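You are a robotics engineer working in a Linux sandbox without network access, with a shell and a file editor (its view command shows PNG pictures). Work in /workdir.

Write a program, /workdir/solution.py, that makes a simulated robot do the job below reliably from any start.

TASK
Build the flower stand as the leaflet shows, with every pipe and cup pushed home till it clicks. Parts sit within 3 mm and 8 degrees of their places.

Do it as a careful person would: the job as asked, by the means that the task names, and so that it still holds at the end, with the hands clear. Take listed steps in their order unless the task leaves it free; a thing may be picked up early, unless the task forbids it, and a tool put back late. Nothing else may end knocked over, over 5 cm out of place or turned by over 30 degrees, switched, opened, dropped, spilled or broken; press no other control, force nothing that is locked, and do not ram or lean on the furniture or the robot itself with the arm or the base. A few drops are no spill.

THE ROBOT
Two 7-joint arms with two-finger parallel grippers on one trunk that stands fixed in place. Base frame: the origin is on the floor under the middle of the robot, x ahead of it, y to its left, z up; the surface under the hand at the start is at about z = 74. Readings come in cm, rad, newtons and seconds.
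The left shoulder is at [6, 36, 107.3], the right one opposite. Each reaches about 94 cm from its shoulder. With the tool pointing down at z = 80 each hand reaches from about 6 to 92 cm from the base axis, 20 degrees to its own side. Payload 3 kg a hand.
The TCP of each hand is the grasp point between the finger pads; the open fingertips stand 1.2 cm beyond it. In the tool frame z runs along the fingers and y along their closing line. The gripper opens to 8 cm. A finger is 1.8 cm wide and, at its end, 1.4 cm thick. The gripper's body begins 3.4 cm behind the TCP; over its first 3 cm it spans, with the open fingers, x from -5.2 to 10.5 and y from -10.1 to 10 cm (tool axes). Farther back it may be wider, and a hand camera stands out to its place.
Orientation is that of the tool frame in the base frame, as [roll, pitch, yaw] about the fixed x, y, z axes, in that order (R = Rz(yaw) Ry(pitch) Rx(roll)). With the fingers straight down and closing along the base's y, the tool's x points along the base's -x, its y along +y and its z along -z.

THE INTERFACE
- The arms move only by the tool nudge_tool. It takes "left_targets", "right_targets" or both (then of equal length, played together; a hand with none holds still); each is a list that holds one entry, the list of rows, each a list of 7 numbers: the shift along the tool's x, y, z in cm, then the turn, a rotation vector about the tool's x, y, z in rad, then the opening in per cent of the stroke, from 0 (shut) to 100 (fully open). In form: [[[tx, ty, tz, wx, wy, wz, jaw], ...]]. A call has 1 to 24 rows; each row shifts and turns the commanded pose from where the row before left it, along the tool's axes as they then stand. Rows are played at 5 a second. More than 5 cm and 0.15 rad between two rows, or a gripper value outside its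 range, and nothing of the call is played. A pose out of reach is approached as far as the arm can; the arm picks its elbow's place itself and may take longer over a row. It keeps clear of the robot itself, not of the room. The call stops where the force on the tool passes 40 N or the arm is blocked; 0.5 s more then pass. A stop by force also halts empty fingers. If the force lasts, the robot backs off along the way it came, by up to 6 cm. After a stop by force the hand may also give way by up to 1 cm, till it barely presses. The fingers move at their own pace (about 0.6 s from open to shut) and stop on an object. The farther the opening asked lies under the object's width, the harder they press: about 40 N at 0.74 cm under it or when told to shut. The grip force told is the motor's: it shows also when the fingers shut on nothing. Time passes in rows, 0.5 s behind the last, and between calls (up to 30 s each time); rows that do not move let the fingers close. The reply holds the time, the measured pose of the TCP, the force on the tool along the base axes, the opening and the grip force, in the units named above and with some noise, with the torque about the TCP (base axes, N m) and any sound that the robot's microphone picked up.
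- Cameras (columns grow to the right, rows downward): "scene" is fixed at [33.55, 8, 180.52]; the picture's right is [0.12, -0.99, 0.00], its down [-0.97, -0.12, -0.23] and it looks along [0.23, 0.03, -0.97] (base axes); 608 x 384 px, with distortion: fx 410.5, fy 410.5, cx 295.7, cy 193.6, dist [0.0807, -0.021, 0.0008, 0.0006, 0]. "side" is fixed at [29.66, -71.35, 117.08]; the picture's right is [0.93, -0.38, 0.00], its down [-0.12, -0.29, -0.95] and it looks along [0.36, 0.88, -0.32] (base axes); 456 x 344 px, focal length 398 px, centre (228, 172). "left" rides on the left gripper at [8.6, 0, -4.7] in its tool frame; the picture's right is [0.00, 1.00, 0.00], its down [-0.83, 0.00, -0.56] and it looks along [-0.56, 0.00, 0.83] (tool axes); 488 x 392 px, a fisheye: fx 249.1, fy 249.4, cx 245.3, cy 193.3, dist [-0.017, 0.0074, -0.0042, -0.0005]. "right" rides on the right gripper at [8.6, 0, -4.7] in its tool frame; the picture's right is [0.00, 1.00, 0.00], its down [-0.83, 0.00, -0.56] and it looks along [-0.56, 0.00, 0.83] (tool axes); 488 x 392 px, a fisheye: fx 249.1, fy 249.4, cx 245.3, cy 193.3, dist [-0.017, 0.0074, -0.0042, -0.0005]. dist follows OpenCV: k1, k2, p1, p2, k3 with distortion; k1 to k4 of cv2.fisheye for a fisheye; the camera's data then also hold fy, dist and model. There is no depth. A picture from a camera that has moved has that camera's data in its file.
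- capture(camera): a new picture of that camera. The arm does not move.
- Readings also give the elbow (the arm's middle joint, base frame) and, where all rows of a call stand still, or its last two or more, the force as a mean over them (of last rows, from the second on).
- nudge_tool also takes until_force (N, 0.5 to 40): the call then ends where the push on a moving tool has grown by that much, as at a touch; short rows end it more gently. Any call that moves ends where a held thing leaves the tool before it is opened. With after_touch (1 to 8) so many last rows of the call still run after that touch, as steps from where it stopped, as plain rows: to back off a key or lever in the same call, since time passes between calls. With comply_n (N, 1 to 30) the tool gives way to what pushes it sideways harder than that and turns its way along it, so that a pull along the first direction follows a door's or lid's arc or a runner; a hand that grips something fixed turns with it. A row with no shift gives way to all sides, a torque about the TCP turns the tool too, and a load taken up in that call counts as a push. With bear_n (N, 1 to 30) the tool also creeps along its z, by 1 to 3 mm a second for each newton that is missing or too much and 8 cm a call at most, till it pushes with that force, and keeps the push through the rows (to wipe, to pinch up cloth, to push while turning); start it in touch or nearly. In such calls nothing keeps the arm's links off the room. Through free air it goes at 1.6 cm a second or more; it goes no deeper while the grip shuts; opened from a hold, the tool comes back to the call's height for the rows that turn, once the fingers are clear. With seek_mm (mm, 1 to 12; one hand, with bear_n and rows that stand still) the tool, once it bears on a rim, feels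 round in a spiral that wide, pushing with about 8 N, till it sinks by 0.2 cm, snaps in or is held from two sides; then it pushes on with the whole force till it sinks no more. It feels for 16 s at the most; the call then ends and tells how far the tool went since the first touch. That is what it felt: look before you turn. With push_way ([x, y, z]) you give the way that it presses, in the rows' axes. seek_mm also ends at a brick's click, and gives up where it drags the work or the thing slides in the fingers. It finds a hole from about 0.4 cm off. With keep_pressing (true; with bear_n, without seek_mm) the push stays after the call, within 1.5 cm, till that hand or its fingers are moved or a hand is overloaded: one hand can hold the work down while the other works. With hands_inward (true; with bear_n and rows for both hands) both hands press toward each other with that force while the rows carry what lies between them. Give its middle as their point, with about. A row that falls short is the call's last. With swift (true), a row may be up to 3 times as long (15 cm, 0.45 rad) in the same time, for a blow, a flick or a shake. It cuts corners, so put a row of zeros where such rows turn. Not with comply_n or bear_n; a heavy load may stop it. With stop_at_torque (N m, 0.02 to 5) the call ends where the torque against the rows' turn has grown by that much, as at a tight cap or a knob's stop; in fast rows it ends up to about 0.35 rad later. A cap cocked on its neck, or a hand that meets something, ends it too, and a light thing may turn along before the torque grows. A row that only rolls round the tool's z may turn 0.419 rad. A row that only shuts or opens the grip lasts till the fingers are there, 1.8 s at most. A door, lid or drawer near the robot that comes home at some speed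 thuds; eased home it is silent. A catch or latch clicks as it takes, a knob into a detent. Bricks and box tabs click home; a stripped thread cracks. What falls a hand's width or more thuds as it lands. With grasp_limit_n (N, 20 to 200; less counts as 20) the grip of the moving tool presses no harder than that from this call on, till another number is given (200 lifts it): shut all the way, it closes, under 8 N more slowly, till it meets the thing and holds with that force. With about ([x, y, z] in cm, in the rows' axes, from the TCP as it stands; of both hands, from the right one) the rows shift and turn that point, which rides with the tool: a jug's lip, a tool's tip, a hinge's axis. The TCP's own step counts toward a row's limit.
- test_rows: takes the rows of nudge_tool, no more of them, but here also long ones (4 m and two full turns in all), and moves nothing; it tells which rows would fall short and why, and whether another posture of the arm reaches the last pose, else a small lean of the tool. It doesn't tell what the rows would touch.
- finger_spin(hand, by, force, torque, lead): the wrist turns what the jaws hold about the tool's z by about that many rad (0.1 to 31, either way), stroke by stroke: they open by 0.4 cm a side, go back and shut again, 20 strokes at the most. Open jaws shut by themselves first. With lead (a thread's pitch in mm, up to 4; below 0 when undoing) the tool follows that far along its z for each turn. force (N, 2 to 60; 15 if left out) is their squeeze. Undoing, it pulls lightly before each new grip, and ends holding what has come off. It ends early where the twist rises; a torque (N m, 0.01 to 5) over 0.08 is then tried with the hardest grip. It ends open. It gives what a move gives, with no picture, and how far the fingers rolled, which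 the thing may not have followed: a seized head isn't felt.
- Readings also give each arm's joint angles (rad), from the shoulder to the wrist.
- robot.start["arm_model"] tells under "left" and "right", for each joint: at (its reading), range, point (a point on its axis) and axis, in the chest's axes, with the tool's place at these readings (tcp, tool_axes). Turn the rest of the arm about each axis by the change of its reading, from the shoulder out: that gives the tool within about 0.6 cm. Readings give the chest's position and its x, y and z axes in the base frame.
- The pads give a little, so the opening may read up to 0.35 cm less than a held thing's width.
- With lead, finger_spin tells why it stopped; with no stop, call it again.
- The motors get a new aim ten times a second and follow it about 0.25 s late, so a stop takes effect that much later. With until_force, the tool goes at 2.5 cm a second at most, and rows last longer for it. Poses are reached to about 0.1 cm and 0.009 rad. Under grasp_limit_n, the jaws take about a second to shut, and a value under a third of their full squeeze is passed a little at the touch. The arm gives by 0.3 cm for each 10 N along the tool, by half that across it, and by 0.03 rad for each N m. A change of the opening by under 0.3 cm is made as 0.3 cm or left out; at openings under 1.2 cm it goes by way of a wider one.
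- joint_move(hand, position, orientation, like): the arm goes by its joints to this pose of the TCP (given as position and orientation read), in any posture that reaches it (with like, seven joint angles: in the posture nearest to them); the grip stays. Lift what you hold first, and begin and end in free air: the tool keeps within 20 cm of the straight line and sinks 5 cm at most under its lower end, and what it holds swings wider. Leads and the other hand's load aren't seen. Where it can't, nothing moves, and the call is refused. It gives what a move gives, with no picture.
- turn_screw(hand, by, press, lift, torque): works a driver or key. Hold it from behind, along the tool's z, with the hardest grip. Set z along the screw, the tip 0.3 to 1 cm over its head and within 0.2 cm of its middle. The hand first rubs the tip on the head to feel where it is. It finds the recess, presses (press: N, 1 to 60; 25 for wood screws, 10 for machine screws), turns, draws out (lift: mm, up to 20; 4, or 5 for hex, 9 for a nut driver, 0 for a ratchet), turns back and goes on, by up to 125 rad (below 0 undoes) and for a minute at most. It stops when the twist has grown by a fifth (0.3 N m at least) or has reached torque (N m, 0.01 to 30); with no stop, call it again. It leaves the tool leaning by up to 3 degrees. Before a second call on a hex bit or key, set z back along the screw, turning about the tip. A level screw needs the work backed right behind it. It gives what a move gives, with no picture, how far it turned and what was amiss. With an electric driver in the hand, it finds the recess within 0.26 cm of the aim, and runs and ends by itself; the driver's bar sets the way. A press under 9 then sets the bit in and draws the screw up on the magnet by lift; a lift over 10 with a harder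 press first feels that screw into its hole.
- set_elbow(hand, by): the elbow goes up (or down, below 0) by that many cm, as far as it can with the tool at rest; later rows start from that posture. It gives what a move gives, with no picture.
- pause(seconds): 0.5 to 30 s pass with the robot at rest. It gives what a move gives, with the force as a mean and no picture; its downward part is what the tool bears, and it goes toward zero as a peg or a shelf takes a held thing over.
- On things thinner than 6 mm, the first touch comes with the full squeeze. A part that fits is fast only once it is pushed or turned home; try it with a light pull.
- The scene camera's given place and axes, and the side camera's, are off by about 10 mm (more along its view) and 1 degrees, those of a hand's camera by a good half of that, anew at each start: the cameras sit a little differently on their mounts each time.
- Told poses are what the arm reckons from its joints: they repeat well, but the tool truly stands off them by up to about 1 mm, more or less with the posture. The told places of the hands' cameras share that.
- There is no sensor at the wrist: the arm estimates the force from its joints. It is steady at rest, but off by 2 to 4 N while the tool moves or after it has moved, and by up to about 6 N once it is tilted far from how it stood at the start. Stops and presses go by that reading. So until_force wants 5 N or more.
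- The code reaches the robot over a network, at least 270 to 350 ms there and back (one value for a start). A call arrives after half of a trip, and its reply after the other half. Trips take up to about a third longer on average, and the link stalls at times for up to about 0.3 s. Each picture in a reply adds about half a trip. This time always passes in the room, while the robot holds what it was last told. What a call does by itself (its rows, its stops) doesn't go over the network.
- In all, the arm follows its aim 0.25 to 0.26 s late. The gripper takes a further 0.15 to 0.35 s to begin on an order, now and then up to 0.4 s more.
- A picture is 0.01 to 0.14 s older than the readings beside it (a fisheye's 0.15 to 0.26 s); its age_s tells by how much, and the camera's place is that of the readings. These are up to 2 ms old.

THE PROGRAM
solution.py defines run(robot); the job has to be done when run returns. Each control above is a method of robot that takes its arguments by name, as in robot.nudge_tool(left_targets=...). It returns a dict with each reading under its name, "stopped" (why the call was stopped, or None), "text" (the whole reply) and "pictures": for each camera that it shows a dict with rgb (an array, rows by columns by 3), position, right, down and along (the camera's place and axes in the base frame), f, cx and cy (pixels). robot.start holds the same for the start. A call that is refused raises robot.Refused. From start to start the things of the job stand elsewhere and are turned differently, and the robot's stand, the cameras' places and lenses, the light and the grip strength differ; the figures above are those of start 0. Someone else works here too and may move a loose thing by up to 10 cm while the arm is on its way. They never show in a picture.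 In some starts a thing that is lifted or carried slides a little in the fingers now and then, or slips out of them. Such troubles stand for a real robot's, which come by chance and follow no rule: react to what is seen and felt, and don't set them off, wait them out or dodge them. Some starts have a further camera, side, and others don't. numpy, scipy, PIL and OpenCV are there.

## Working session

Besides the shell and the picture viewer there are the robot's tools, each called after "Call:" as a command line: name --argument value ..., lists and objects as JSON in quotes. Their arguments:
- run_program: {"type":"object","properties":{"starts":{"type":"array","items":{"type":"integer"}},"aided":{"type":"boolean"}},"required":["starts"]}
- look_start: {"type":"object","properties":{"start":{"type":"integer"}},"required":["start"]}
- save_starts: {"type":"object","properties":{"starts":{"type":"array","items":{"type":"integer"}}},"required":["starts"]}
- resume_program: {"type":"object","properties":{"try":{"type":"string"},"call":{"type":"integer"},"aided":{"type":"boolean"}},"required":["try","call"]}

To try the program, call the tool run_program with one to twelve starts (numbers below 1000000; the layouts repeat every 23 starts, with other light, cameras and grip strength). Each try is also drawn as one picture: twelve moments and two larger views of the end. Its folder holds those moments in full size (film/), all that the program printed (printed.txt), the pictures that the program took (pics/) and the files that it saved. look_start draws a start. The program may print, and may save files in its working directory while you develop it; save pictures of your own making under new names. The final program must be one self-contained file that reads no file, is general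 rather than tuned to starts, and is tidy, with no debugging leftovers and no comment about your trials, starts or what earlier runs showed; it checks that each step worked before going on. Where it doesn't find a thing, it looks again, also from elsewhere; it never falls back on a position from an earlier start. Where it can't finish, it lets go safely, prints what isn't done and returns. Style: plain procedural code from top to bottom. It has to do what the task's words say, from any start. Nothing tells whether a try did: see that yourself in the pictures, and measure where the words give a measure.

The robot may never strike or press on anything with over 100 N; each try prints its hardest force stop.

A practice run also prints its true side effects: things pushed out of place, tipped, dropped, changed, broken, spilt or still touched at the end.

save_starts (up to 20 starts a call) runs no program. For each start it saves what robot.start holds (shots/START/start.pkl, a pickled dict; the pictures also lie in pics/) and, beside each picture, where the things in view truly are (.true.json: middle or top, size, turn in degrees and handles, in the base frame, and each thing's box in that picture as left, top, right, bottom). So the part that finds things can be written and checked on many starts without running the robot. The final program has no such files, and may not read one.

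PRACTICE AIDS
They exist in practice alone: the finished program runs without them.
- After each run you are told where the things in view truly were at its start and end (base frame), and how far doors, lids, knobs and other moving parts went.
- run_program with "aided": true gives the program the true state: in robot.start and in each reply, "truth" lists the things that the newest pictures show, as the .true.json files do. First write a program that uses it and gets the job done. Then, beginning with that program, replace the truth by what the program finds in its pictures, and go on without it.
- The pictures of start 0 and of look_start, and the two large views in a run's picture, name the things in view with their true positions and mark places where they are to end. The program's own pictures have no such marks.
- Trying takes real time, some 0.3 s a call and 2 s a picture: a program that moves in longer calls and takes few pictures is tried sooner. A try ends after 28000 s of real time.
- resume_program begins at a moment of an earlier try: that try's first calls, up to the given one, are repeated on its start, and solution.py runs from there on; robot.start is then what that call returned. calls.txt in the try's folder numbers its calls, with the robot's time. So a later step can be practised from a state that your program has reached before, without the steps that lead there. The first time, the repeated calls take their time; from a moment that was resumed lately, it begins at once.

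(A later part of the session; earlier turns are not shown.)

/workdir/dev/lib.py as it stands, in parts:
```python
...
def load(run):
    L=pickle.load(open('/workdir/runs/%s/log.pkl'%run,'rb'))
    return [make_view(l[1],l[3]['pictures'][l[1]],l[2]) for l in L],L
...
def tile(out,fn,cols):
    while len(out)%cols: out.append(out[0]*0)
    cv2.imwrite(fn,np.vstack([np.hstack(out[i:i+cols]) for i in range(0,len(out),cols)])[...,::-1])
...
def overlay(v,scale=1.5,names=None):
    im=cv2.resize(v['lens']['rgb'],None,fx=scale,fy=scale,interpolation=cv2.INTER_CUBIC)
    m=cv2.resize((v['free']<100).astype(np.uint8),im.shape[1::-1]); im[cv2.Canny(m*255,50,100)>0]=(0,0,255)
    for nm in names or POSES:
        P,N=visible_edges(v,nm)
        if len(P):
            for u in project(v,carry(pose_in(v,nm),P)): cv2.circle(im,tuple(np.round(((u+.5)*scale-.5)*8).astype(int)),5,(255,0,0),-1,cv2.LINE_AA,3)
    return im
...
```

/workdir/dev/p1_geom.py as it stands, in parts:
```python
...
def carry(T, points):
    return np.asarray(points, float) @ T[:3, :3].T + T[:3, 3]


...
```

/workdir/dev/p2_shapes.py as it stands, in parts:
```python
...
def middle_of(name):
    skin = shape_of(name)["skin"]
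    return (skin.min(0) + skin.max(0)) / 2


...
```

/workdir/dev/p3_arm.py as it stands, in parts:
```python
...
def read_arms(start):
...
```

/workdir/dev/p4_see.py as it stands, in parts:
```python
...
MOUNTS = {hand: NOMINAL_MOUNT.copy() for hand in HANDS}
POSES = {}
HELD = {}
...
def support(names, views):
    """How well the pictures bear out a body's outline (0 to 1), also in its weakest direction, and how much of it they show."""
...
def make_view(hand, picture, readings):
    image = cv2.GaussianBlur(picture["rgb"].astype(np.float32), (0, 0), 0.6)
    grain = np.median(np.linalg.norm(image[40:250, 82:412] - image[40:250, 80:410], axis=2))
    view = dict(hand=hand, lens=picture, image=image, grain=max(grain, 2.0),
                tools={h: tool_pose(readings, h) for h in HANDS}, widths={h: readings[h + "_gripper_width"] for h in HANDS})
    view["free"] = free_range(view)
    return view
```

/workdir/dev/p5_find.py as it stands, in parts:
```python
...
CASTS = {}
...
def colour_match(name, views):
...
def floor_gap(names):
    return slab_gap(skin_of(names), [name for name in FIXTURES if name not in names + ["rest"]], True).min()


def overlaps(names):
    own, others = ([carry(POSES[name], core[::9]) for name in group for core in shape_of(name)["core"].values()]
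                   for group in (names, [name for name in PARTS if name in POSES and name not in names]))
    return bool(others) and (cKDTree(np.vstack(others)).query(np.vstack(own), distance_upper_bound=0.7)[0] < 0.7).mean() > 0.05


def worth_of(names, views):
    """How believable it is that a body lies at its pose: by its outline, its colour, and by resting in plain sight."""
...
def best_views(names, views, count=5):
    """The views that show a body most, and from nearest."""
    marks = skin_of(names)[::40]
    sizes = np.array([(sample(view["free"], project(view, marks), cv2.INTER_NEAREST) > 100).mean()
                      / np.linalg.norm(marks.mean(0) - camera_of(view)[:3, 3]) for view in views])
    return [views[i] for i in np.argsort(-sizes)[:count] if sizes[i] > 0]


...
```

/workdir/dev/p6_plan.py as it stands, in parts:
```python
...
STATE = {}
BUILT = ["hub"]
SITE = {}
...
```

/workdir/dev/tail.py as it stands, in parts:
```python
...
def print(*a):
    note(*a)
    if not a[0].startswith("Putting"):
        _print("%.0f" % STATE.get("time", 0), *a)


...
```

```bash
cd /workdir; cat dev/lib.py; grep -v neighbour runs/011_start7/notes.txt | cut -c1-170
```

```text
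import sys,pickle,json,glob,time

for f in sorted(glob.glob('/workdir/dev/p[0-9]_*.py')): exec(compile(open(f).read(),f,'exec'))
np.set_printoptions(precision=2,suppress=True,linewidth=170)
def load(run):
    L=pickle.load(open('/workdir/runs/%s/log.pkl'%run,'rb'))
    return [make_view(l[1],l[3]['pictures'][l[1]],l[2]) for l in L],L
def virtual(view,target,up,size,px):
    c=camera_of(view)[:3,3]; a=unit(target-c); r=unit(np.cross(a,up)); d=np.cross(a,r)
    g=(np.arange(px)-(px-1)/2)*size/px
    im=sample(view['lens']['rgb'].astype(np.float32),project(view,target+g[None,:,None]*r+g[:,None,None]*d),cv2.INTER_CUBIC)
    def to(Q):
        Q=np.asarray(Q)-c; Q=Q/(Q@a)[:,None]*np.linalg.norm(target-c)
        return np.stack([Q@r,Q@d],-1)*px/size+(px-1)/2
    return np.clip(im,0,255).astype(np.uint8),to
def tile(out,fn,cols):
    while len(out)%cols: out.append(out[0]*0)
    cv2.imwrite(fn,np.vstack([np.hstack(out[i:i+cols]) for i in range(0,len(out),cols)])[...,::-1])
def closeup(v,nm,size,px=400,gain=1.3):
    P,N=visible_edges(v,nm); T=pose_in(v,nm); c=carry(T,shape_of(nm)['creases'][:,:3]); P=carry(T,P)
    im,to=virtual(v,(c.max(0)+c.min(0))/2,camera_of(v)[:3,1],size,px); im=cv2.convertScaleAbs(im,alpha=gain)
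    for u in to(P): cv2.circle(im,tuple(np.round(u*8).astype(int)),8,(255,0,0),-1,cv2.LINE_AA,3)
    return im
def overlay(v,scale=1.5,names=None):
    im=cv2.resize(v['lens']['rgb'],None,fx=scale,fy=scale,interpolation=cv2.INTER_CUBIC)
    m=cv2.resize((v['free']<100).astype(np.uint8),im.shape[1::-1]); im[cv2.Canny(m*255,50,100)>0]=(0,0,255)
    for nm in names or POSES:
        P,N=visible_edges(v,nm)
        if len(P):
            for u in project(v,carry(pose_in(v,nm),P)): cv2.circle(im,tuple(np.round(((u+.5)*scale-.5)*8).astype(int)),5,(255,0,0),-1,cv2.LINE_AA,3)
    return im
def lying(c,az,tilt,half):
    R=turn(Z,az)@turn(Y,tilt); return frame(R,np.array(c)-R@Z*half)
def mounts():
    return ' '.join('%s %s %s'%(h[0],MOUNTS[h][:3,3]-NOMINAL_MOUNT[:3,3],np.degrees(rotvec(NOMINAL_MOUNT[:3,:3].T@MOUNTS[h][:3,:3]))) for h in HANDS)
def truth(s):
    T={}
    for f in sorted(glob.glob(f'/workdir/shots/{s%23}/pics/*.true.json')):
        for t in json.load(open(f))['things']: T[(t['name'],tuple(t['centre']))]=t
    return list(T.values())
RUNS={s:('009' if s<12 else '010')+'_start%d'%s for s in range(23)}
NAME={'five-way pipe hub':'hub','iron ring weight':'ring','stand leg':'leg','grey upright pipe':'upright','pipe fork':'fork','long thick riser':'long riser','short thin riser':'short riser','wide flower cup':'wide cup','narrow flower cup':'narrow cup','drilled wooden block':'block','pipe work board':'board','notched wooden rest':'rest'}
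def reset():
    POSES.clear(); HELD.clear()
    for h in HANDS: MOUNTS[h]=NOMINAL_MOUNT.copy()
def true_of(s):
    T={}
    for t in truth(s):
        if t['name'] in NAME: T[NAME[t['name']]]=t
    return T
  53 v13 found block 0.86 [ 61.11 -27.    75.66] 0.21
  53 v13 found leg 1 0.85 [49.07 26.62 76.43] 90.14
  53 v13 found leg 2 0.83 [55.27 26.63 76.45] 89.78
  53 v13 found leg 3 0.82 [61.48 26.62 76.48] 90.18
  53 v13 found leg 4 0.78 [67.69 26.65 76.49] 90.19
  53 v13 found hub 0.7 [55.39 -8.02 77.71] 0.17
  53 v13 found wide cup 0.73 [ 62.1  -43.45  76.47] 2.6
  53 v13 found narrow cup 0.8 [ 45.64 -15.55  76.35] 71.5
  53 v13 found ring 0.85 [71.99  8.58 75.86] 1.48
  53 v13 found upright 0.72 [62.56 -7.22 76.14] 86.81
  53 v13 found fork 0.72 [ 79.47 -29.69  75.84] 77.38
  53 v13 found long riser 0.79 [ 47.49 -38.46  75.73] 96.81
  53 v13 found short riser 0.78 [47.6  -3.03 75.92] 84.5
  53 v13 Putting the upright aside.
  82 v13 pick upright right 2.13 [62.38 -3.64 76.98] 11.59 [ 61.26 -25.86  78.54] 12.0
  87 v14 confirm upright 0.9
  92 v15 confirm upright 0.9
  92 v15 pick correction upright [ 0.01  0.   -0.03]
 101 v16 hold upright 0.95 [ 0.04  0.02 -0.01] [-0.04 -0.34  0.14]
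 112 v16 Putting the ring aside.
 146 v16 pick ring left 3.64 [71.85  8.64 76.89] 23.01 [85.   36.02 76.02] 25.0
 151 v17 confirm ring 0.8
 156 v18 confirm ring 0.77
 156 v18 pick correction ring [-0.02 -0.   -0.08]
 168 v19 hold ring 0.65 [-0.43  0.16  0.18] [ 0.1   2.63 -0.05]
 178 v19 pick hub left 0.3 [55.32 -8.03 79.99] 0.05 [63.14  1.95 79.87] 0.0
 186 v20 confirm hub 0.7
 191 v21 confirm hub 0.68
 191 v21 pick correction hub [ 0.05  0.02 -0.1 ]
 199 v22 hold hub 0.69 [ 0.07 -0.02  0.  ] [-0.3   2.73  0.39]
 215 v22 pick hub right 1.02 [63.19 -0.86 76.93] 12.38 [63.14 -0.83 77.06] 12.0
 221 v23 confirm hub 0.79
 226 v24 confirm hub 0.79
 226 v24 pick correction hub [-0.03  0.09 -0.02]
 230 v24 pick leg 1 left 1.14 [49.02 28.   77.08] 30.31 [63.09 10.98 77.26] 30.27
 235 v25 confirm leg 1 0.86
 239 v26 confirm leg 1 0.82
 239 v26 pick correction leg 1 [-0.04  0.09  0.01]
 248 v27 hold leg 1 0.94 [ 0.06  0.02 -0.  ] [-0.   -0.78  0.01]
 248 v27 seat leg 1 0.72 [63.13  3.73 76.65] [-0.02  0.05 -0.09]
 251 v28 hold leg 1 0.96 [-0.01  0.    0.  ] [-0.01 -0.18  0.01]
 251 v28 seat leg 1 0.61 [63.11  3.73 76.68] [-0.02 -0.02  0.03]
 254 v28 aim leg 1 [-0.06 -0.07  2.3 ] 0.61
 257 v28 probe leg 1 [0.02 0.03 0.19] [0.1 0.9 2.4] [-1.2 -0.4  0.4]
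 257 v28   TEXT nudge_tool heard: snap
 261 v28 push leg 1 17.85 1
 277 v28 pick hub right 1.35 [60.33  1.93 76.86] 12.47 [63.13 -0.83 77.06] 12.12
 282 v29 confirm hub 0.81
 286 v30 confirm hub 0.82
 286 v30 pick correction hub [ 0.12  0.01 -0.19]
 295 v30 pick leg 2 left 0.78 [55.23 28.11 77.11] 29.71 [63.2  10.97 77.43] 29.78
 299 v31 confirm leg 2 0.86
 304 v32 confirm leg 2 0.85
 304 v32 pick correction leg 2 [ 0.05 -0.   -0.02]
 311 v33 hold leg 2 0.93 [ 0.02  0.   -0.01] [ 0.02 -0.63 -0.03]
 311 v33 seat leg 2 0.73 [63.09  3.85 76.67] [-0.08  0.16 -0.1 ]
 314 v34 hold leg 2 0.96 [-0.01  0.    0.01] [-0.   -0.24  0.  ]
 314 v34 seat leg 2 0.67 [63.09  3.83 76.64] [-0.   -0.03 -0.03]
 316 v34 aim leg 2 [-0.12 -0.    2.32] 0.04
 320 v34 probe leg 2 [-0.1  -0.03  0.14] [-1.9  2.1  5.3] [-1.2 -0.1  2.8]
 320 v34   TEXT nudge_tool heard: snap
 324 v34 push leg 2 17.8 1
 340 v34 pick hub right 1.26 [60.32  2.02 76.91] 12.0 [63.15 -0.83 77.06] 12.0
 344 v35 confirm hub 0.84
 349 v36 confirm hub 0.84
 349 v36 pick correction hub [-0.06 -0.02 -0.04]
 356 v36 pick leg 3 left 0.76 [61.44 28.12 77.14] 29.9 [63.23 11.12 77.23] 29.99
 361 v37 confirm leg 3 0.86
 365 v38 confirm leg 3 0.83
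 365 v38 pick correction leg 3 [ 0.  0. -0.]
 372 v39 hold leg 3 0.94 [ 0.   -0.02 -0.  ] [-0.01 -0.34  0.02]
 372 v39 seat leg 3 0.67 [63.17  3.95 76.53] [-0.08  0.14 -0.1 ]
 376 v40 hold leg 3 0.96 [-0.01 -0.    0.01] [ 0.01 -0.24 -0.02]
 376 v40 seat leg 3 0.62 [63.17  3.96 76.52] [-0.   -0.01 -0.01]
 378 v40 aim leg 3 [-0.1  -0.01  2.42] 0.16
 381 v40 probe leg 3 [-0.15  0.02  0.19] [-0.6  2.4  7. ] [-1.   0.9  6.2]
 381 v40   TEXT nudge_tool heard: snap
 386 v40 push leg 3 17.6 1
 402 v40 pick hub right 1.26 [60.4   2.15 76.87] 12.01 [63.14 -0.83 77.06] 12.0
 406 v41 confirm hub 0.87
 411 v42 confirm hub 0.87
 411 v42 pick correction hub [-0.01 -0.02  0.01]
 419 v42 pick leg 4 left 0.69 [67.65 28.13 76.87] 29.66 [63.08 11.01 76.98] 29.73
 424 v43 confirm leg 4 0.88
 428 v44 confirm leg 4 0.84
 428 v44 pick correction leg 4 [ 0.04  0.04 -0.06]
 436 v45 hold leg 4 0.93 [-0.02  0.05 -0.03] [ 0.   -0.71  0.  ]
 436 v45 seat leg 4 0.72 [63.12  3.87 76.57] [-0.01  0.2  -0.07]
 440 v46 hold leg 4 0.96 [-0.01 -0.    0.01] [ 0.01 -0.16 -0.02]
 440 v46 seat leg 4 0.67 [63.11  3.89 76.56] [-0.01 -0.01 -0.01]
 442 v46 aim leg 4 [-0.17 -0.05  2.55] 0.32
 444 v46 probe leg 4 [-0.15 -0.12  1.67] [-1.5 -0.2  0.8] [-1.8  0.6  8.7]
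 446 v47 hold leg 4 0.93 [ 0.11 -0.    0.  ] [ 0.01 -0.82 -0.01]
 446 v47 seat leg 4 0.67 [63.11  3.89 76.56] [ 0.  0. -0.]
 448 v47 aim leg 4 [-0.03 -0.04  2.53] 0.58
 451 v47 probe leg 4 [ 0.03 -0.06  1.6 ] [-0.9  0.1  2. ] [-1.7  1.5 10.2]
 452 v48 hold leg 4 0.7 [ 0.16  0.01 -0.05] [-0.03 -1.22  0.06]
 452 v48 seat leg 4 0.64 [63.13  3.75 76.58] [-0.01 -0.   -0.  ]
 454 v48 aim leg 4 [-0.09  0.15  2.36] 0.39
 457 v48 probe leg 4 [-0.14  0.07  1.49] [-1.3  0.6  0.3] [-1.4 -0.3 -0.8]
 458 v49 hold leg 4 0.73 [ 0.01  0.   -0.02] [-0.   -0.15  0.  ]
 458 v49 seat leg 4 0.65 [63.17  3.56 76.57] [ 0.   -0.   -0.02]
 460 v49 aim leg 4 [-0.07  0.17  2.44] 0.28
 463 v49 probe leg 4 [-0.02  0.08  1.54] [-2.  -1.5  2.4] [-0.8 -1.3  3.2]
 464 v50 hold leg 4 0.74 [ 0.01 -0.   -0.  ] [ 0.   -0.1  -0.01]
 464 v50 seat leg 4 0.65 [63.22  3.41 76.57] [-0.01  0.    0.01]
 467 v50 aim leg 4 [-0.12 -0.12  2.6 ] 0.29
 469 v50 probe leg 4 [-0.02 -0.19  1.6 ] [-0.8 -0.1  2.8] [-3.  -0.7  7.2]
 471 v51 hold leg 4 0.76 [ 0.01  0.   -0.  ] [-0.   -0.13  0.  ]
 471 v51 seat leg 4 0.66 [63.22  3.34 76.56] [-0.   -0.   -0.01]
 473 v51 aim leg 4 [0.06 0.03 2.58] 0.13
 475 v51 probe leg 4 [ 0.08 -0.03  1.68] [-1.4  0.   1.4] [-1.5  0.3 14.9]
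 477 v52 hold leg 4 0.74 [-0.01 -0.01 -0.01] [ 0.01  0.95 -0.02]
 477 v52 seat leg 4 0.63 [63.24  3.33 76.55] [-0.   -0.   -0.02]
 479 v52 aim leg 4 [-0.42  0.06  2.36] 0.34
 482 v52 probe leg 4 [-0.36  0.02  1.52] [-1.5 -0.4 -0.4] [-0.2 -1.9 -0.6]
 483 v53 hold leg 4 0.73 [-0.05  0.    0.01] [-0.01  0.66  0.02]
 483 v53 seat leg 4 0.62 [63.27  3.24 76.55] [ 0.01 -0.   -0.  ]
 486 v53 aim leg 4 [-0.    0.38  2.38] 0.05
 488 v53 probe leg 4 [-0.01  0.39  1.48] [-1.6  0.1 -0.5] [-1.2 -0.4 -0.3]
 490 v54 hold leg 4 0.7 [ 0. -0. -0.] [ 0.02  0.   -0.04]
 490 v54 seat leg 4 0.65 [63.33  3.02 76.57] [0.   0.01 0.03]
 492 v54 aim leg 4 [-0.05 -0.3   2.32] 0.16
 494 v54 probe leg 4 [-0.04 -0.39  1.54] [-1.6 -0.5  0.2] [-1.9 -1.6 -0.2]
 496 v54 Setback: the leg 4 does not go in.
 553 v66 Putting the leg 4 aside.
 553 v66 pick leg 4 left 2.55 [63.36 12.9  76.94] 26.38 [50.49 29.94 77.16] 29.0
 565 v67 confirm leg 4 0.86
 570 v68 confirm leg 4 0.75
 570 v68 pick correction leg 4 [-0.    0.   -0.01]
 578 v69 hold leg 4 0.78 [ 0.11 -0.03 -0.03] [ 0.09 -1.05 -0.16]
 592 v69 pick hub right 1.14 [63.36 -1.88 77.27] 11.75 [63.15 -0.83 77.36] 12.0
 598 v70 confirm hub 0.84
 602 v71 confirm hub 0.83
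 602 v71 pick correction hub [-0.02 -0.03 -0.06]
 606 v71 pick leg 4 left 0.87 [50.51 29.94 77.22] 28.93 [63.16 10.97 77.33] 29.79
 610 v72 confirm leg 4 0.85
 615 v73 confirm leg 4 0.82
 615 v73 pick correction leg 4 [0.05 0.02 0.11]
 625 v74 hold leg 4 0.94 [ 0.13 -0.01 -0.04] [ 0.01 -1.45 -0.02]
 625 v74 seat leg 4 0.66 [63.08  3.91 76.68] [-0.05  0.2  -0.08]
 628 v75 hold leg 4 0.96 [ 0.05 -0.   -0.01] [ 0.04 -0.65 -0.06]
 628 v75 seat leg 4 0.64 [63.08  3.91 76.68] [-0.   -0.01 -0.01]
 630 v75 aim leg 4 [-0.06 -0.13  2.44] 0.36
 633 v75 probe leg 4 [-0.11 -0.06  1.18] [-1.7 -1.   0.5] [-3.2  0.6  7.2]
 635 v76 hold leg 4 0.91 [ 0.08 -0.01  0.01] [ 0.01 -0.16 -0.01]
 635 v76 seat leg 4 0.67 [63.14  3.82 76.62] [ 0.   -0.01 -0.03]
 637 v76 aim leg 4 [ 0.03 -0.19  2.53] 0.27
 640 v76 probe leg 4 [ 0.1  -0.16  1.69] [-1.  -0.1  1.8] [-1.5  0.9  9.6]
 641 v77 hold leg 4 0.86 [0.02 0.   0.01] [ 0.01  0.14 -0.02]
 641 v77 seat leg 4 0.65 [63.16  3.72 76.61] [-0.01  0.   -0.  ]
 643 v77 aim leg 4 [-0.04 -0.09  2.3 ] 0.16
 646 v77 probe leg 4 [-0.19  0.03  0.15] [-1.3  1.3 -0.3] [-1.2  0.   0. ]
 646 v77   TEXT nudge_tool heard: snap
 651 v77 push leg 4 15.3 1
 667 v77 pick upright right 0.96 [ 61.33 -26.03  78.43] 42.34 [63.45  1.61 87.09] 44.48
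 672 v78 confirm upright 0.85
 676 v79 confirm upright 0.86
 676 v79 pick correction upright [ 0.13 -0.01 -0.05]
 688 v80 hold upright 0.9 [-0.03  0.05 -0.04] [-0.49  1.29  0.49]
 688 v80 seat upright 0.68 [63.14  1.86 78.61] [ 0.02 -0.08 -0.04]
 692 v81 hold upright 0.88 [ 0.  0. -0.] [-0.02  0.08  0.02]
 692 v81 seat upright 0.73 [63.13  1.83 78.61] [-0.01 -0.03  0.  ]
 694 v81 aim upright [-0.09 -0.02  2.31] 0.28
 697 v81 probe upright [0.   0.03 0.21] [-0.5  3.1  1.9] [ 0.2  2.7 -0.5]
 697 v81   TEXT nudge_tool heard: snap
 700 v81 push upright 1.7 1
 712 v81 pick ring left 2.34 [85.03 36.07 75.97] 47.88 [63.42  2.31 79.79] 48.61
 717 v82 confirm ring 0.83
 722 v83 confirm ring 0.8
 722 v83 pick correction ring [-0.02  0.06  0.03]
 732 v84 hold ring 0.84 [ 0.01  0.07 -0.09] [-0.4  -1.74 -0.46]
 732 v84 seat ring 0.45 [63.27  1.8  78.09] [ 0.13 -0.04  0.23]
 736 v85 hold ring 0.84 [-0.01  0.   -0.01] [-0.31 -0.35 -0.36]
 736 v85 seat ring 0.45 [63.31  1.82 78.19] [0.04 0.02 0.1 ]
 738 v85 aim ring [-0.02  0.03 10.51] 0.34
 751 v85 probe ring [-0.01 -0.37  0.27] [-0.2 -0.7 -2.9] [-0.4 -1.3 -2.9]
 765 v85 pick fork right 1.19 [ 76.03 -24.64  76.86] 16.61 [68.67  1.38 93.56] 60.53
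 773 v86 confirm fork 0.81
 778 v87 confirm fork 0.8
 778 v87 pick correction fork [ 0.08 -0.09 -0.04]
 788 v88 hold fork 0.69 [ 0.01 -0.   -0.  ] [ 0.8  -1.24  1.02]
 788 v88 seat fork 0.83 [63.39  1.27 86.28] [ 0.16 -0.47 -0.16]
 792 v89 hold fork 0.67 [ 0.02 -0.02 -0.  ] [ 0.13 -0.02  0.05]
 792 v89 seat fork 0.84 [63.35  1.34 86.25] [-0.04  0.07 -0.03]
 794 v89 aim fork [0.03 0.04 2.38] 0.1
 797 v89 probe fork [-0.08  0.08  0.18] [0.9 1.5 4. ] [-0.1  0.   2.4]
 801 v89 pick fork right 0.6 [63.4   1.32 89.79] 9.83 [63.4   1.32 89.79] 9.83
 806 v90 confirm fork 0.54
 811 v91 confirm fork 0.62
 811 v91 pick correction fork [ 0.04 -0.07  0.02]
 814 v91 askew 1.06
 819 v91 push fork 0.7 0
 819 v91   TEXT nudge_tool heard: snap
 823 v91 push fork 2.5 1
 827 v91 pick long riser right 1.82 [ 48.5  -42.44  76.25] 36.83 [ 69.45   0.44 101.25] 60.83
 837 v92 confirm long riser 0.94
 842 v93 confirm long riser 0.91
 842 v93 pick correction long riser [ 0.1  -0.   -0.08]
 855 v94 hold long riser 0.84 [-0.14 -0.04  0.03] [ 0.11  1.27 -0.21]
 855 v94 seat long riser 0.78 [68.79  1.67 92.36] [-0.12  0.35 -0.04]
 859 v95 hold long riser 0.85 [-0.02  0.    0.  ] [-0.01  0.13  0.02]
 859 v95 seat long riser 0.72 [68.86  1.6  92.46] [ 0.07 -0.07  0.1 ]
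 861 v95 aim long riser [-0.04 -0.05  2.29] 0.29
 864 v95 probe long riser [ 0.03 -0.02  0.17] [-0.1  1.4  4.1] [-0.8  0.8  1.5]
 864 v95   TEXT nudge_tool heard: snap
 867 v95 push long riser 3.77 1
 872 v95 pick short riser right 1.23 [46.26 -1.02 76.64] 54.26 [57.46  1.03 98.25] 30.5
 882 v96 confirm short riser 0.91
 886 v97 confirm short riser 0.92
 886 v97 pick correction short riser [-0.07 -0.02 -0.02]
 897 v98 hold short riser 0.92 [-0.01  0.01  0.  ] [ 0.14  0.81 -0.09]
 897 v98 seat short riser 0.75 [57.81  1.35 92.48] [-0.06 -0.02  0.03]
 901 v99 hold short riser 0.93 [-0. -0. -0.] [ 0.12  0.56 -0.07]
 901 v99 seat short riser 0.75 [57.8   1.34 92.46] [-0.01 -0.01 -0.02]
 903 v99 aim short riser [0.03 0.06 2.25] 0.08
 906 v99 probe short riser [0.04 0.03 0.15] [ 2.1 -0.5  0.7] [ 0.9 -1.3  0.5]
 906 v99   TEXT nudge_tool heard: snap
 910 v99 push short riser 0.8 1
 913 v99 pick wide cup right 0.42 [ 61.87 -43.34  78.79] 15.91 [ 68.77   1.42 105.26] 15.04
 920 v100 confirm wide cup 0.66
 924 v101 confirm wide cup 0.71
 924 v101 pick correction wide cup [0.03 0.01 0.02]
 934 v102 hold wide cup 0.84 [ 0.02 -0.07  0.  ] [ 0.04  0.14 -0.01]
 934 v102 seat wide cup 0.69 [ 68.63   1.67 100.4 ] [-0.24  0.21 -0.02]
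 937 v103 hold wide cup 0.85 [-0.    0.03  0.01] [-0.14 -0.06  0.04]
 937 v103 seat wide cup 0.75 [ 68.66   1.68 100.4 ] [ 0.03  0.01 -0.  ]
 940 v103 aim wide cup [-0.08 -0.09  2.39] 0.48
 943 v103 probe wide cup [0.07 0.04 0.25] [ 1.4 -0.4  1.6] [ 1.3 -0.4 -0.4]
 943 v103   TEXT nudge_tool heard: snap
 947 v103 push wide cup 2.7 1
 957 v103 pick narrow cup left 1.41 [ 44.93 -17.42  77.49] 43.16 [ 57.27   1.87 102.09] 30.55
 966 v104 confirm narrow cup 0.76
 970 v105 confirm narrow cup 0.79
 970 v105 pick correction narrow cup [0.09 0.11 0.14]
 980 v106 hold narrow cup 0.88 [-0.06  0.07 -0.  ] [-0.67  0.63  0.34]
 980 v106 seat narrow cup 0.63 [57.64  1.49 97.38] [0.12 0.07 0.09]
 983 v107 hold narrow cup 0.85 [ 0.01  0.   -0.  ] [ 0.02 -0.01 -0.01]
 983 v107 seat narrow cup 0.6 [57.65  1.46 97.34] [ 0.01 -0.03 -0.04]
 985 v107 aim narrow cup [-0.   -0.05  2.25] 0.22
 988 v107 probe narrow cup [-0.04  0.02  0.21] [-1.  -1.1  0.5] [-1.6 -0.6  0.5]
 988 v107   TEXT nudge_tool heard: snap
 992 v107 push narrow cup 3.6 1
1002 v107 The flower stand is built.
```

```bash
cd /workdir; grep -v neighbour runs/011_start2/notes.txt | tail -45 | cut -c1-190; tail -1 tmp/mock1.txt | cut -c1-300
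```

```text
 627 v63 push fork 3.0 0
 627 v63   TEXT nudge_tool heard: snap
 631 v63 push fork 4.9 1
 637 v63 pick long riser left 1.73 [63.25 -8.33 76.76] 26.56 [81.33  7.34 97.76] 60.76
 642 v64 confirm long riser 0.93
 647 v65 confirm long riser 0.89
 647 v65 pick correction long riser [ 0.   -0.04 -0.  ]
 656 v66 hold long riser 0.9 [-0.02  0.04  0.01] [ 0.03 -0.78 -0.04]
 656 v66 seat long riser 0.89 [81.07  6.6  92.41] [-0.17 -0.07  0.01]
 659 v67 hold long riser 0.91 [ 0.01 -0.    0.  ] [ 0.03 -0.08 -0.05]
 659 v67 seat long riser 0.83 [81.04  6.62 92.46] [-0.02  0.03  0.05]
 661 v67 aim long riser [-0.03  0.02  2.26] 0.28
 664 v67 probe long riser [ 0.03 -0.    0.27] [-0.3 -2.1  2.1] [-1.1 -2.7 -2.3]
 664 v67   TEXT nudge_tool heard: snap
 668 v67 push long riser 2.83 1
 677 v67 pick short riser right 4.34 [ 60.4  -28.04  76.58] 37.72 [69.87  8.94 95.07] 44.11
 682 v68 confirm short riser 0.7
 686 v69 confirm short riser 0.76
 686 v69 pick correction short riser [-0.11  0.04 -0.01]
 697 v70 hold short riser 0.67 [-0.08  0.01  0.15] [-0.16  1.41  0.13]
 697 v70 seat short riser 0.64 [70.37  9.45 92.52] [-0.06 -0.07 -0.09]
 700 v71 hold short riser 0.78 [ 0.02 -0.02 -0.06] [ 0.43  2.1  -0.45]
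 700 v71 seat short riser 0.63 [70.36  9.43 92.53] [-0.01 -0.03  0.01]
 702 v71 aim short riser [-0.07 -0.01  2.34] 0.48
 705 v71 probe short riser [0.01 0.01 0.97] [-3.1  1.5  2.2] [-2.8  1.9  2.1]
 709 v71 push short riser 2.4 0
 714 v71 push short riser 2.69 0
 718 v71 push short riser 28.09 0
 718 v71 Setback: the short riser did not click.
 774 v83 found block 0.31 [ 76.08 -14.02  75.64] 0.03
 774 v83 found hub 0.23 [75.03  7.84 78.87] 0.21
 774 v83 I do not see the hub.
 774 v83 found short riser 0.43 [95.67 22.96 75.76] 81.37
 774 v83 Setback: the short riser cannot be taken.
 842 v95 found block 0.31 [ 76.05 -14.04  75.67] 0.08
 842 v95 found hub 0.19 [75.39  9.75 79.24] 0.22
 842 v95 I do not see the hub.
 842 v95 found short riser 0.47 [95.83 22.04 77.34] 90.18
 842 v95 Setback: the short riser cannot be taken.
 842 v95   TEXT nudge_tool heard: snap
 909 v107 found block 0.31 [ 74.18 -21.99  75.67] 0.12
 909 v107 found hub 0.46 [75.09 10.97 77.74] 0.11
 909 v107 found short riser 0.32 [95.79 22.94 75.77] 83.58
 909 v107 Setback: the short riser cannot be taken.
 935 v107 Not done: short riser, wide cup, narrow cup.
15 cpu 420 robot 88 calls 35 site [-4.  5.] 60 | na:1.2 > up.2.9 > [Setback: the ring cannot be taken.] [Setback: the ring cannot be taken.] [Setback: the ring cannot be taken.] [Not done: leg 1, leg 2, leg 3, leg 4, upright, ring, fork, long riser, short riser, wide cup, narrow cup.]
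```

```bash
cd /workdir; awk '$1>245 && $1<266' runs/011_start7/moves.txt | cut -c1-120; echo; awk '$1>426 && $1<452' runs/011_start7/moves.txt | cut -c1-120; echo; awk '$1>690 && $1<705' runs/011_start7/moves.txt | cut -c1-120; echo;  awk '$1>810 && $1<827' runs/011_start7/moves.txt | cut -c1-120; echo; awk '$1>699 && $1<727' runs/011_start2/moves.txt | cut -c1-170
```

```text
245.1 l rows 6 uf None  p [48.97, 28.07, 84.14] F [-1.7, -0.8, -0.7] w 1.88 q [-0.05  0.18  0.14  2.55  0.96  0.59  0.81
248.1 l rows 9 uf None  p [63.13, 13.75, 81.15] F [-1.0, -0.6, -0.2] w 1.88 q [0.13 0.59 0.19 2.01 0.78 0.55 1.18]
251.3 l rows 9 uf 10  p [63.07, 13.84, 77.24] F [-0.1, -1.2, 0.3] w 1.88 q [0.09 0.68 0.24 1.99 0.8  0.47 1.12]
253.6 l rows 4 uf 10  p [63.08, 13.28, 77.45] F [-1.2, -0.4, 0.4] w 1.88 q [0.11 0.68 0.24 1.99 0.79 0.46 1.14]
256.6 l rows 11 uf 6  p [63.04, 11.16, 77.38] F [0.1, 0.9, 2.4] w 1.88 q [0.15 0.69 0.22 1.96 0.77 0.46 1.19]
261.4 l rows 19 uf 18.6451232569094  p [63.28, 10.22, 77.3] F [-1.3, 17.4, 2.3] w 1.88 q [0.17 0.7  0.22 1.94 0.76 0.45 
262.8 l rows 3 uf None  p [63.22, 10.38, 77.3] F [-1.0, 12.8, 2.1] w 1.88 q [0.17 0.7  0.22 1.95 0.77 0.45 1.21]
264.5 l rows 2 uf None  p [63.07, 9.74, 77.25] F [-1.1, 0.0, 0.2] w 3.38 q [0.18 0.7  0.22 1.94 0.77 0.45 1.22]

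428.3 l rows 16 uf 12  p [67.63, 28.12, 76.76] F [-1.4, -1.3, 0.6] w 3.38 q [-0.02  0.72  0.07  1.87  0.75  0.68  0.98]
430.1 l rows 2 uf None  p [67.53, 28.08, 76.92] F [-1.0, -1.3, 0.6] w 3.38 q [-0.02  0.72  0.07  1.87  0.75  0.68  0.98]
431.8 l rows 2 uf None  p [67.53, 28.08, 76.91] F [-0.9, -1.1, 0.6] w 1.88 q [-0.02  0.72  0.07  1.87  0.75  0.68  0.98]
433.8 l rows 6 uf None  p [67.57, 28.14, 83.89] F [-1.8, -0.8, -0.9] w 1.88 q [-0.    0.56  0.04  1.92  0.7   0.77  1.06
436.5 l rows 6 uf None  p [63.0, 13.75, 81.05] F [-1.5, -0.7, -0.7] w 1.88 q [0.17 0.58 0.15 2.01 0.8  0.55 1.16]
439.9 l rows 10 uf 10  p [63.14, 13.96, 76.97] F [-1.5, -2.6, 5.3] w 1.88 q [0.13 0.68 0.19 1.97 0.87 0.5  1.07]
442.0 l rows 3 uf 10  p [63.21, 13.72, 76.86] F [-1.8, 0.6, 8.7] w 1.88 q [0.13 0.69 0.2  1.96 0.86 0.51 1.06]
444.3 l rows 12 uf 6 STOP p [63.26, 12.84, 76.86] F [-1.5, -0.2, 0.8] w 1.88 q [0.14 0.7  0.2  1.96 0.87 0.5  1.08]
446.1 l rows 4 uf None  p [63.13, 13.94, 76.85] F [-0.8, -2.3, 4.7] w 1.88 q [0.12 0.69 0.2  1.97 0.87 0.51 1.05]
448.2 l rows 3 uf 10  p [63.18, 13.7, 76.79] F [-1.7, 1.5, 10.2] w 1.9 q [0.12 0.69 0.2  1.96 0.88 0.5  1.05]
450.6 l rows 12 uf 6 STOP p [63.18, 12.77, 76.73] F [-0.9, 0.1, 2.0] w 1.9 q [0.14 0.7  0.21 1.96 0.88 0.49 1.07]

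691.6 r rows 10 uf 10  p [63.63, 1.3, 89.87] F [-0.8, 2.4, -1.3] w 2.62 q [-0.16  0.99  0.8   1.39  0.1   1.22 -1.96]
693.7 r rows 3 uf 10  p [63.6, 1.24, 89.35] F [0.2, 2.7, -0.5] w 2.62 q [-0.15  1.01  0.79  1.38  0.1   1.24 -1.96]
696.8 r rows 11 uf 6  p [63.62, 1.28, 87.25] F [-0.5, 3.1, 1.9] w 2.62 q [-0.15  1.03  0.78  1.38  0.09  1.2  -1.97]
700.0 r rows 18 uf 17.604452316262293 STOP p [63.72, 1.29, 87.12] F [-0.3, 2.3, 1.2] w 2.62 q [-0.14  1.04  0.78  1.37  
701.6 r rows 2 uf None  p [63.63, 1.23, 87.13] F [0.1, 3.0, -0.8] w 4.12 q [-0.15  1.03  0.78  1.39  0.09  1.19 -1.98]
703.7 r rows 6 uf None  p [63.7, 1.25, 94.05] F [-1.1, 2.3, 0.0] w 4.12 q [-0.18  0.94  0.83  1.39  0.12  1.28 -1.93]

810.9 r rows 15 uf 12  p [63.43, 1.4, 89.93] F [-1.1, 2.1, -0.1] w 4.08 q [ 0.01  0.83  0.72  1.47 -0.43  1.18 -2.37]
812.8 r rows 2 uf None  p [63.51, 1.5, 89.94] F [-1.2, 2.0, -0.3] w 4.08 q [ 0.02  0.84  0.72  1.46 -0.43  1.18 -2.37]
814.5 r rows 2 uf None  p [63.51, 1.5, 89.96] F [-1.4, 1.9, 0.2] w 2.66 q [ 0.01  0.84  0.72  1.46 -0.43  1.18 -2.37]
815.7 r rows 2 uf None  p [63.51, 1.49, 89.96] F [-0.8, 1.6, -0.7] w 2.66 q [ 0.01  0.84  0.72  1.46 -0.42  1.17 -2.35]
819.1 r rows 18 uf 20.9 STOP p [63.54, 1.52, 89.94] F [-0.1, 1.0, 0.9] w 2.66 q [ 0.02  0.84  0.72  1.46 -0.42  1.17 -2.
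823.0 r rows 18 uf 26.3 STOP p [63.61, 1.55, 89.82] F [-0.2, 1.7, 2.7] w 2.66 q [ 0.02  0.84  0.71  1.45 -0.42  1.18 -2.
824.6 r rows 2 uf None  p [63.48, 1.49, 89.73] F [0.1, 2.2, -1.7] w 3.95 q [ 0.02  0.84  0.71  1.46 -0.42  1.17 -2.35]
826.7 r rows 6 uf None  p [63.48, 1.49, 96.79] F [0.5, 1.5, -1.4] w 3.95 q [ 0.    0.75  0.75  1.42 -0.37  1.29 -2.37]

700.2 r rows 10 uf 10  p [69.87, 8.87, 97.61] F [-2.7, 1.4, 2.3] w 1.48 q [ 0.19  0.68  0.41  1.75 -0.53 -0.03  0.15]
702.2 r rows 3 uf 10  p [69.67, 8.8, 97.17] F [-2.8, 1.9, 2.1] w 1.48 q [ 0.21  0.69  0.38  1.76 -0.54 -0.1   0.16]
705.2 r rows 11 uf 6 STOP p [69.75, 8.78, 95.8] F [-3.1, 1.5, 2.2] w 1.48 q [ 0.23  0.71  0.35  1.76 -0.53 -0.13  0.17]
709.0 r rows 18 uf 19.902254925973175 STOP p [69.72, 8.81, 95.78] F [-2.2, 1.6, 4.5] w 1.48 q [ 0.24  0.71  0.34  1.76 -0.52 -0.15  0.17]
713.8 r rows 18 uf 24.598628146249588 STOP p [69.71, 8.78, 95.77] F [-3.1, 0.5, 4.8] w 1.48 q [ 0.24  0.71  0.34  1.76 -0.52 -0.15  0.16]
718.2 r rows 18 uf 31.305110252368767  p [69.64, 8.77, 95.65] F [-4.8, 0.0, 30.2] w 1.48 q [ 0.26  0.72  0.31  1.76 -0.52 -0.18  0.16]
720.9 l rows 2 uf None  p [42.07, 56.01, 104.09] F [-0.2, -1.2, -1.5] w 4.59 q [-0.31 -0.38 -0.18  2.54 -0.08  0.97 -0.09]
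722.9 l rows 6 uf None  p [42.05, 55.92, 111.09] F [0.6, -1.3, 0.3] w 4.59 q [-0.31 -0.45 -0.17  2.42 -0.08  1.17 -0.09]
724.3 r rows 24 uf 6 STOP p [69.72, 8.82, 95.73] F [-3.7, 0.1, 8.1] w 1.48 q [ 0.27  0.72  0.3   1.76 -0.52 -0.19  0.16]
726.8 r rows 2 uf None  p [69.74, 8.82, 95.73] F [-3.6, 1.8, 2.5] w 2.69 q [ 0.27  0.72  0.3   1.76 -0.52 -0.19  0.16]
```

View /workdir/runs/011_start2/film.png

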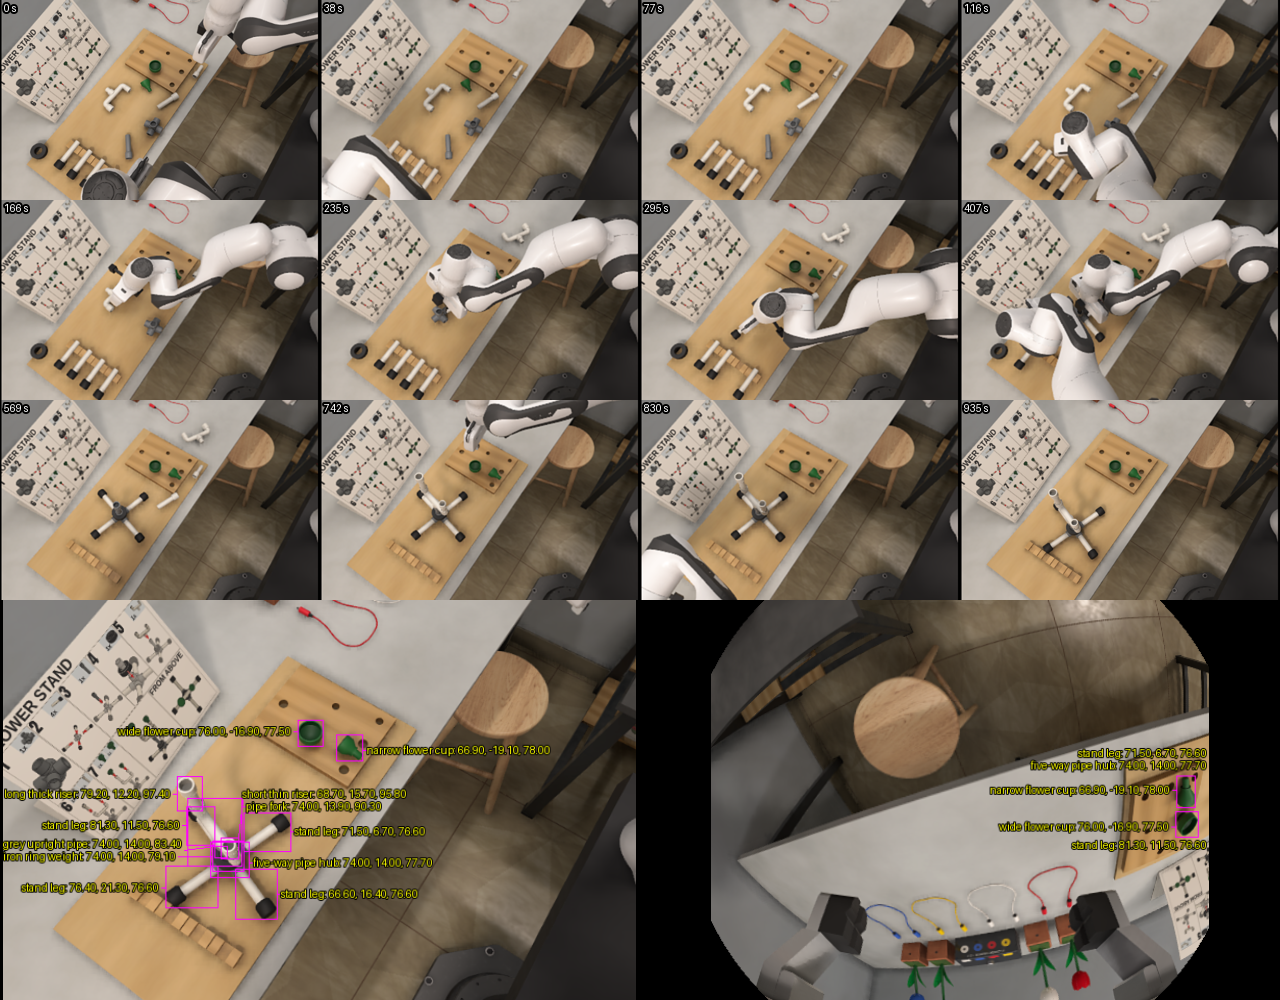

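```bash
cd /workdir; cat >> dev/lib.py <<'EOF'
def load_views(run):
    L=[]
    with open('/workdir/runs/%s/views.pkl'%run,'rb') as f:
        while True:
            try: L.append(pickle.load(f))
            except EOFError: break
    read_arms(pickle.load(open('/workdir/runs/%s/start.pkl'%run,'rb')))
    return L
def restore(l):
    for d,k in ((POSES,'poses'),(HELD,'held'),(MOUNTS,'mounts'),(CASTS,'casts'),(SITE,'site'),(STATE,'state')): d.clear(); d.update(l[k])
    BUILT[:]=l['built']
def view_of(l):
    return make_view(l['hand'],dict(l['picture'],rgb=cv2.imdecode(l['picture']['rgb'],1)),l['state'])
EOF
grep -v neighbour runs/011_start0/notes.txt | grep -n -A3 -B3 "Setback" | head -12 | cut -c1-170
cat > tmp/a.py <<'EOF'
exec(open('/workdir/dev/lib.py').read())
L=load_views('011_start0')
import re
n=[int(re.search(r'v(\d+)',l).group(1)) for l in open('/workdir/runs/011_start0/notes.txt') if 'Setback' in l][0]
restore(L[n]); out=[overlay(view_of(L[n]),1.0)]
L=load_views('011_start2')
for i in (72,73,74,82,83):
    restore(L[i]); out.append(overlay(view_of(L[i]),1.0))
tile(out,'/workdir/tmp/a.png',3)
restore(L[83]); views=[view_of(l) for l in L[72:84]]
for names in (['block'],BUILT,['wide cup'],['narrow cup']):
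    near=best_views(names,views); print(names[0],carry(POSES[names[0]],middle_of(names[0])),support(names,near),colour_match(names[0],near),floor_gap(names),overlaps(names),worth_of(names,near))
EOF
python3 tmp/a.py
```

```text
156- 734 v71 pick correction long riser [-0.25  0.04  0.19]
157- 745 v72 hold long riser 0.82 [-0.08 -0.04  0.06] [ 0.38  1.12 -0.74]
158- 745 v72 seat long riser 0.0 [71.42  9.8  92.49] [0. 0. 0.]
159: 745 v72 Setback: the fork is not where it was.
160- 802 v84 found long riser 0.37 [86.14 24.73 77.3 ] 86.19
161: 802 v84 Setback: the long riser cannot be taken.
162- 857 v96 found long riser 0.39 [85.75 24.54 77.56] 89.83
163: 857 v96 Setback: the long riser cannot be taken.
164- 914 v108 found long riser 0.36 [85.79 29.8  77.6 ] 87.61
165: 914 v108 Setback: the long riser cannot be taken.
166- 933 v108 Not done: long riser, short riser, wide cup, narrow cup.
block [ 76.03 -22.02  75.64] (0.7988117315176708, 1109) 0.9213874 -0.03822948038104529 True 0.0
hub [75.78  8.1  77.77] (0.5234020219495894, 4356) 0.27482045 0.06213867179369287 False 0.3336217999458313
wide cup [ 76.   -17.01  77.37] (0.6435941638264665, 751) 0.9440814 -0.08531779379789556 False 0.62559974193573
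narrow cup [ 66.99 -19.1   78.01] (0.7717611262616907, 517) 1.0 0.10277409256239589 False 0.7717611193656921
```

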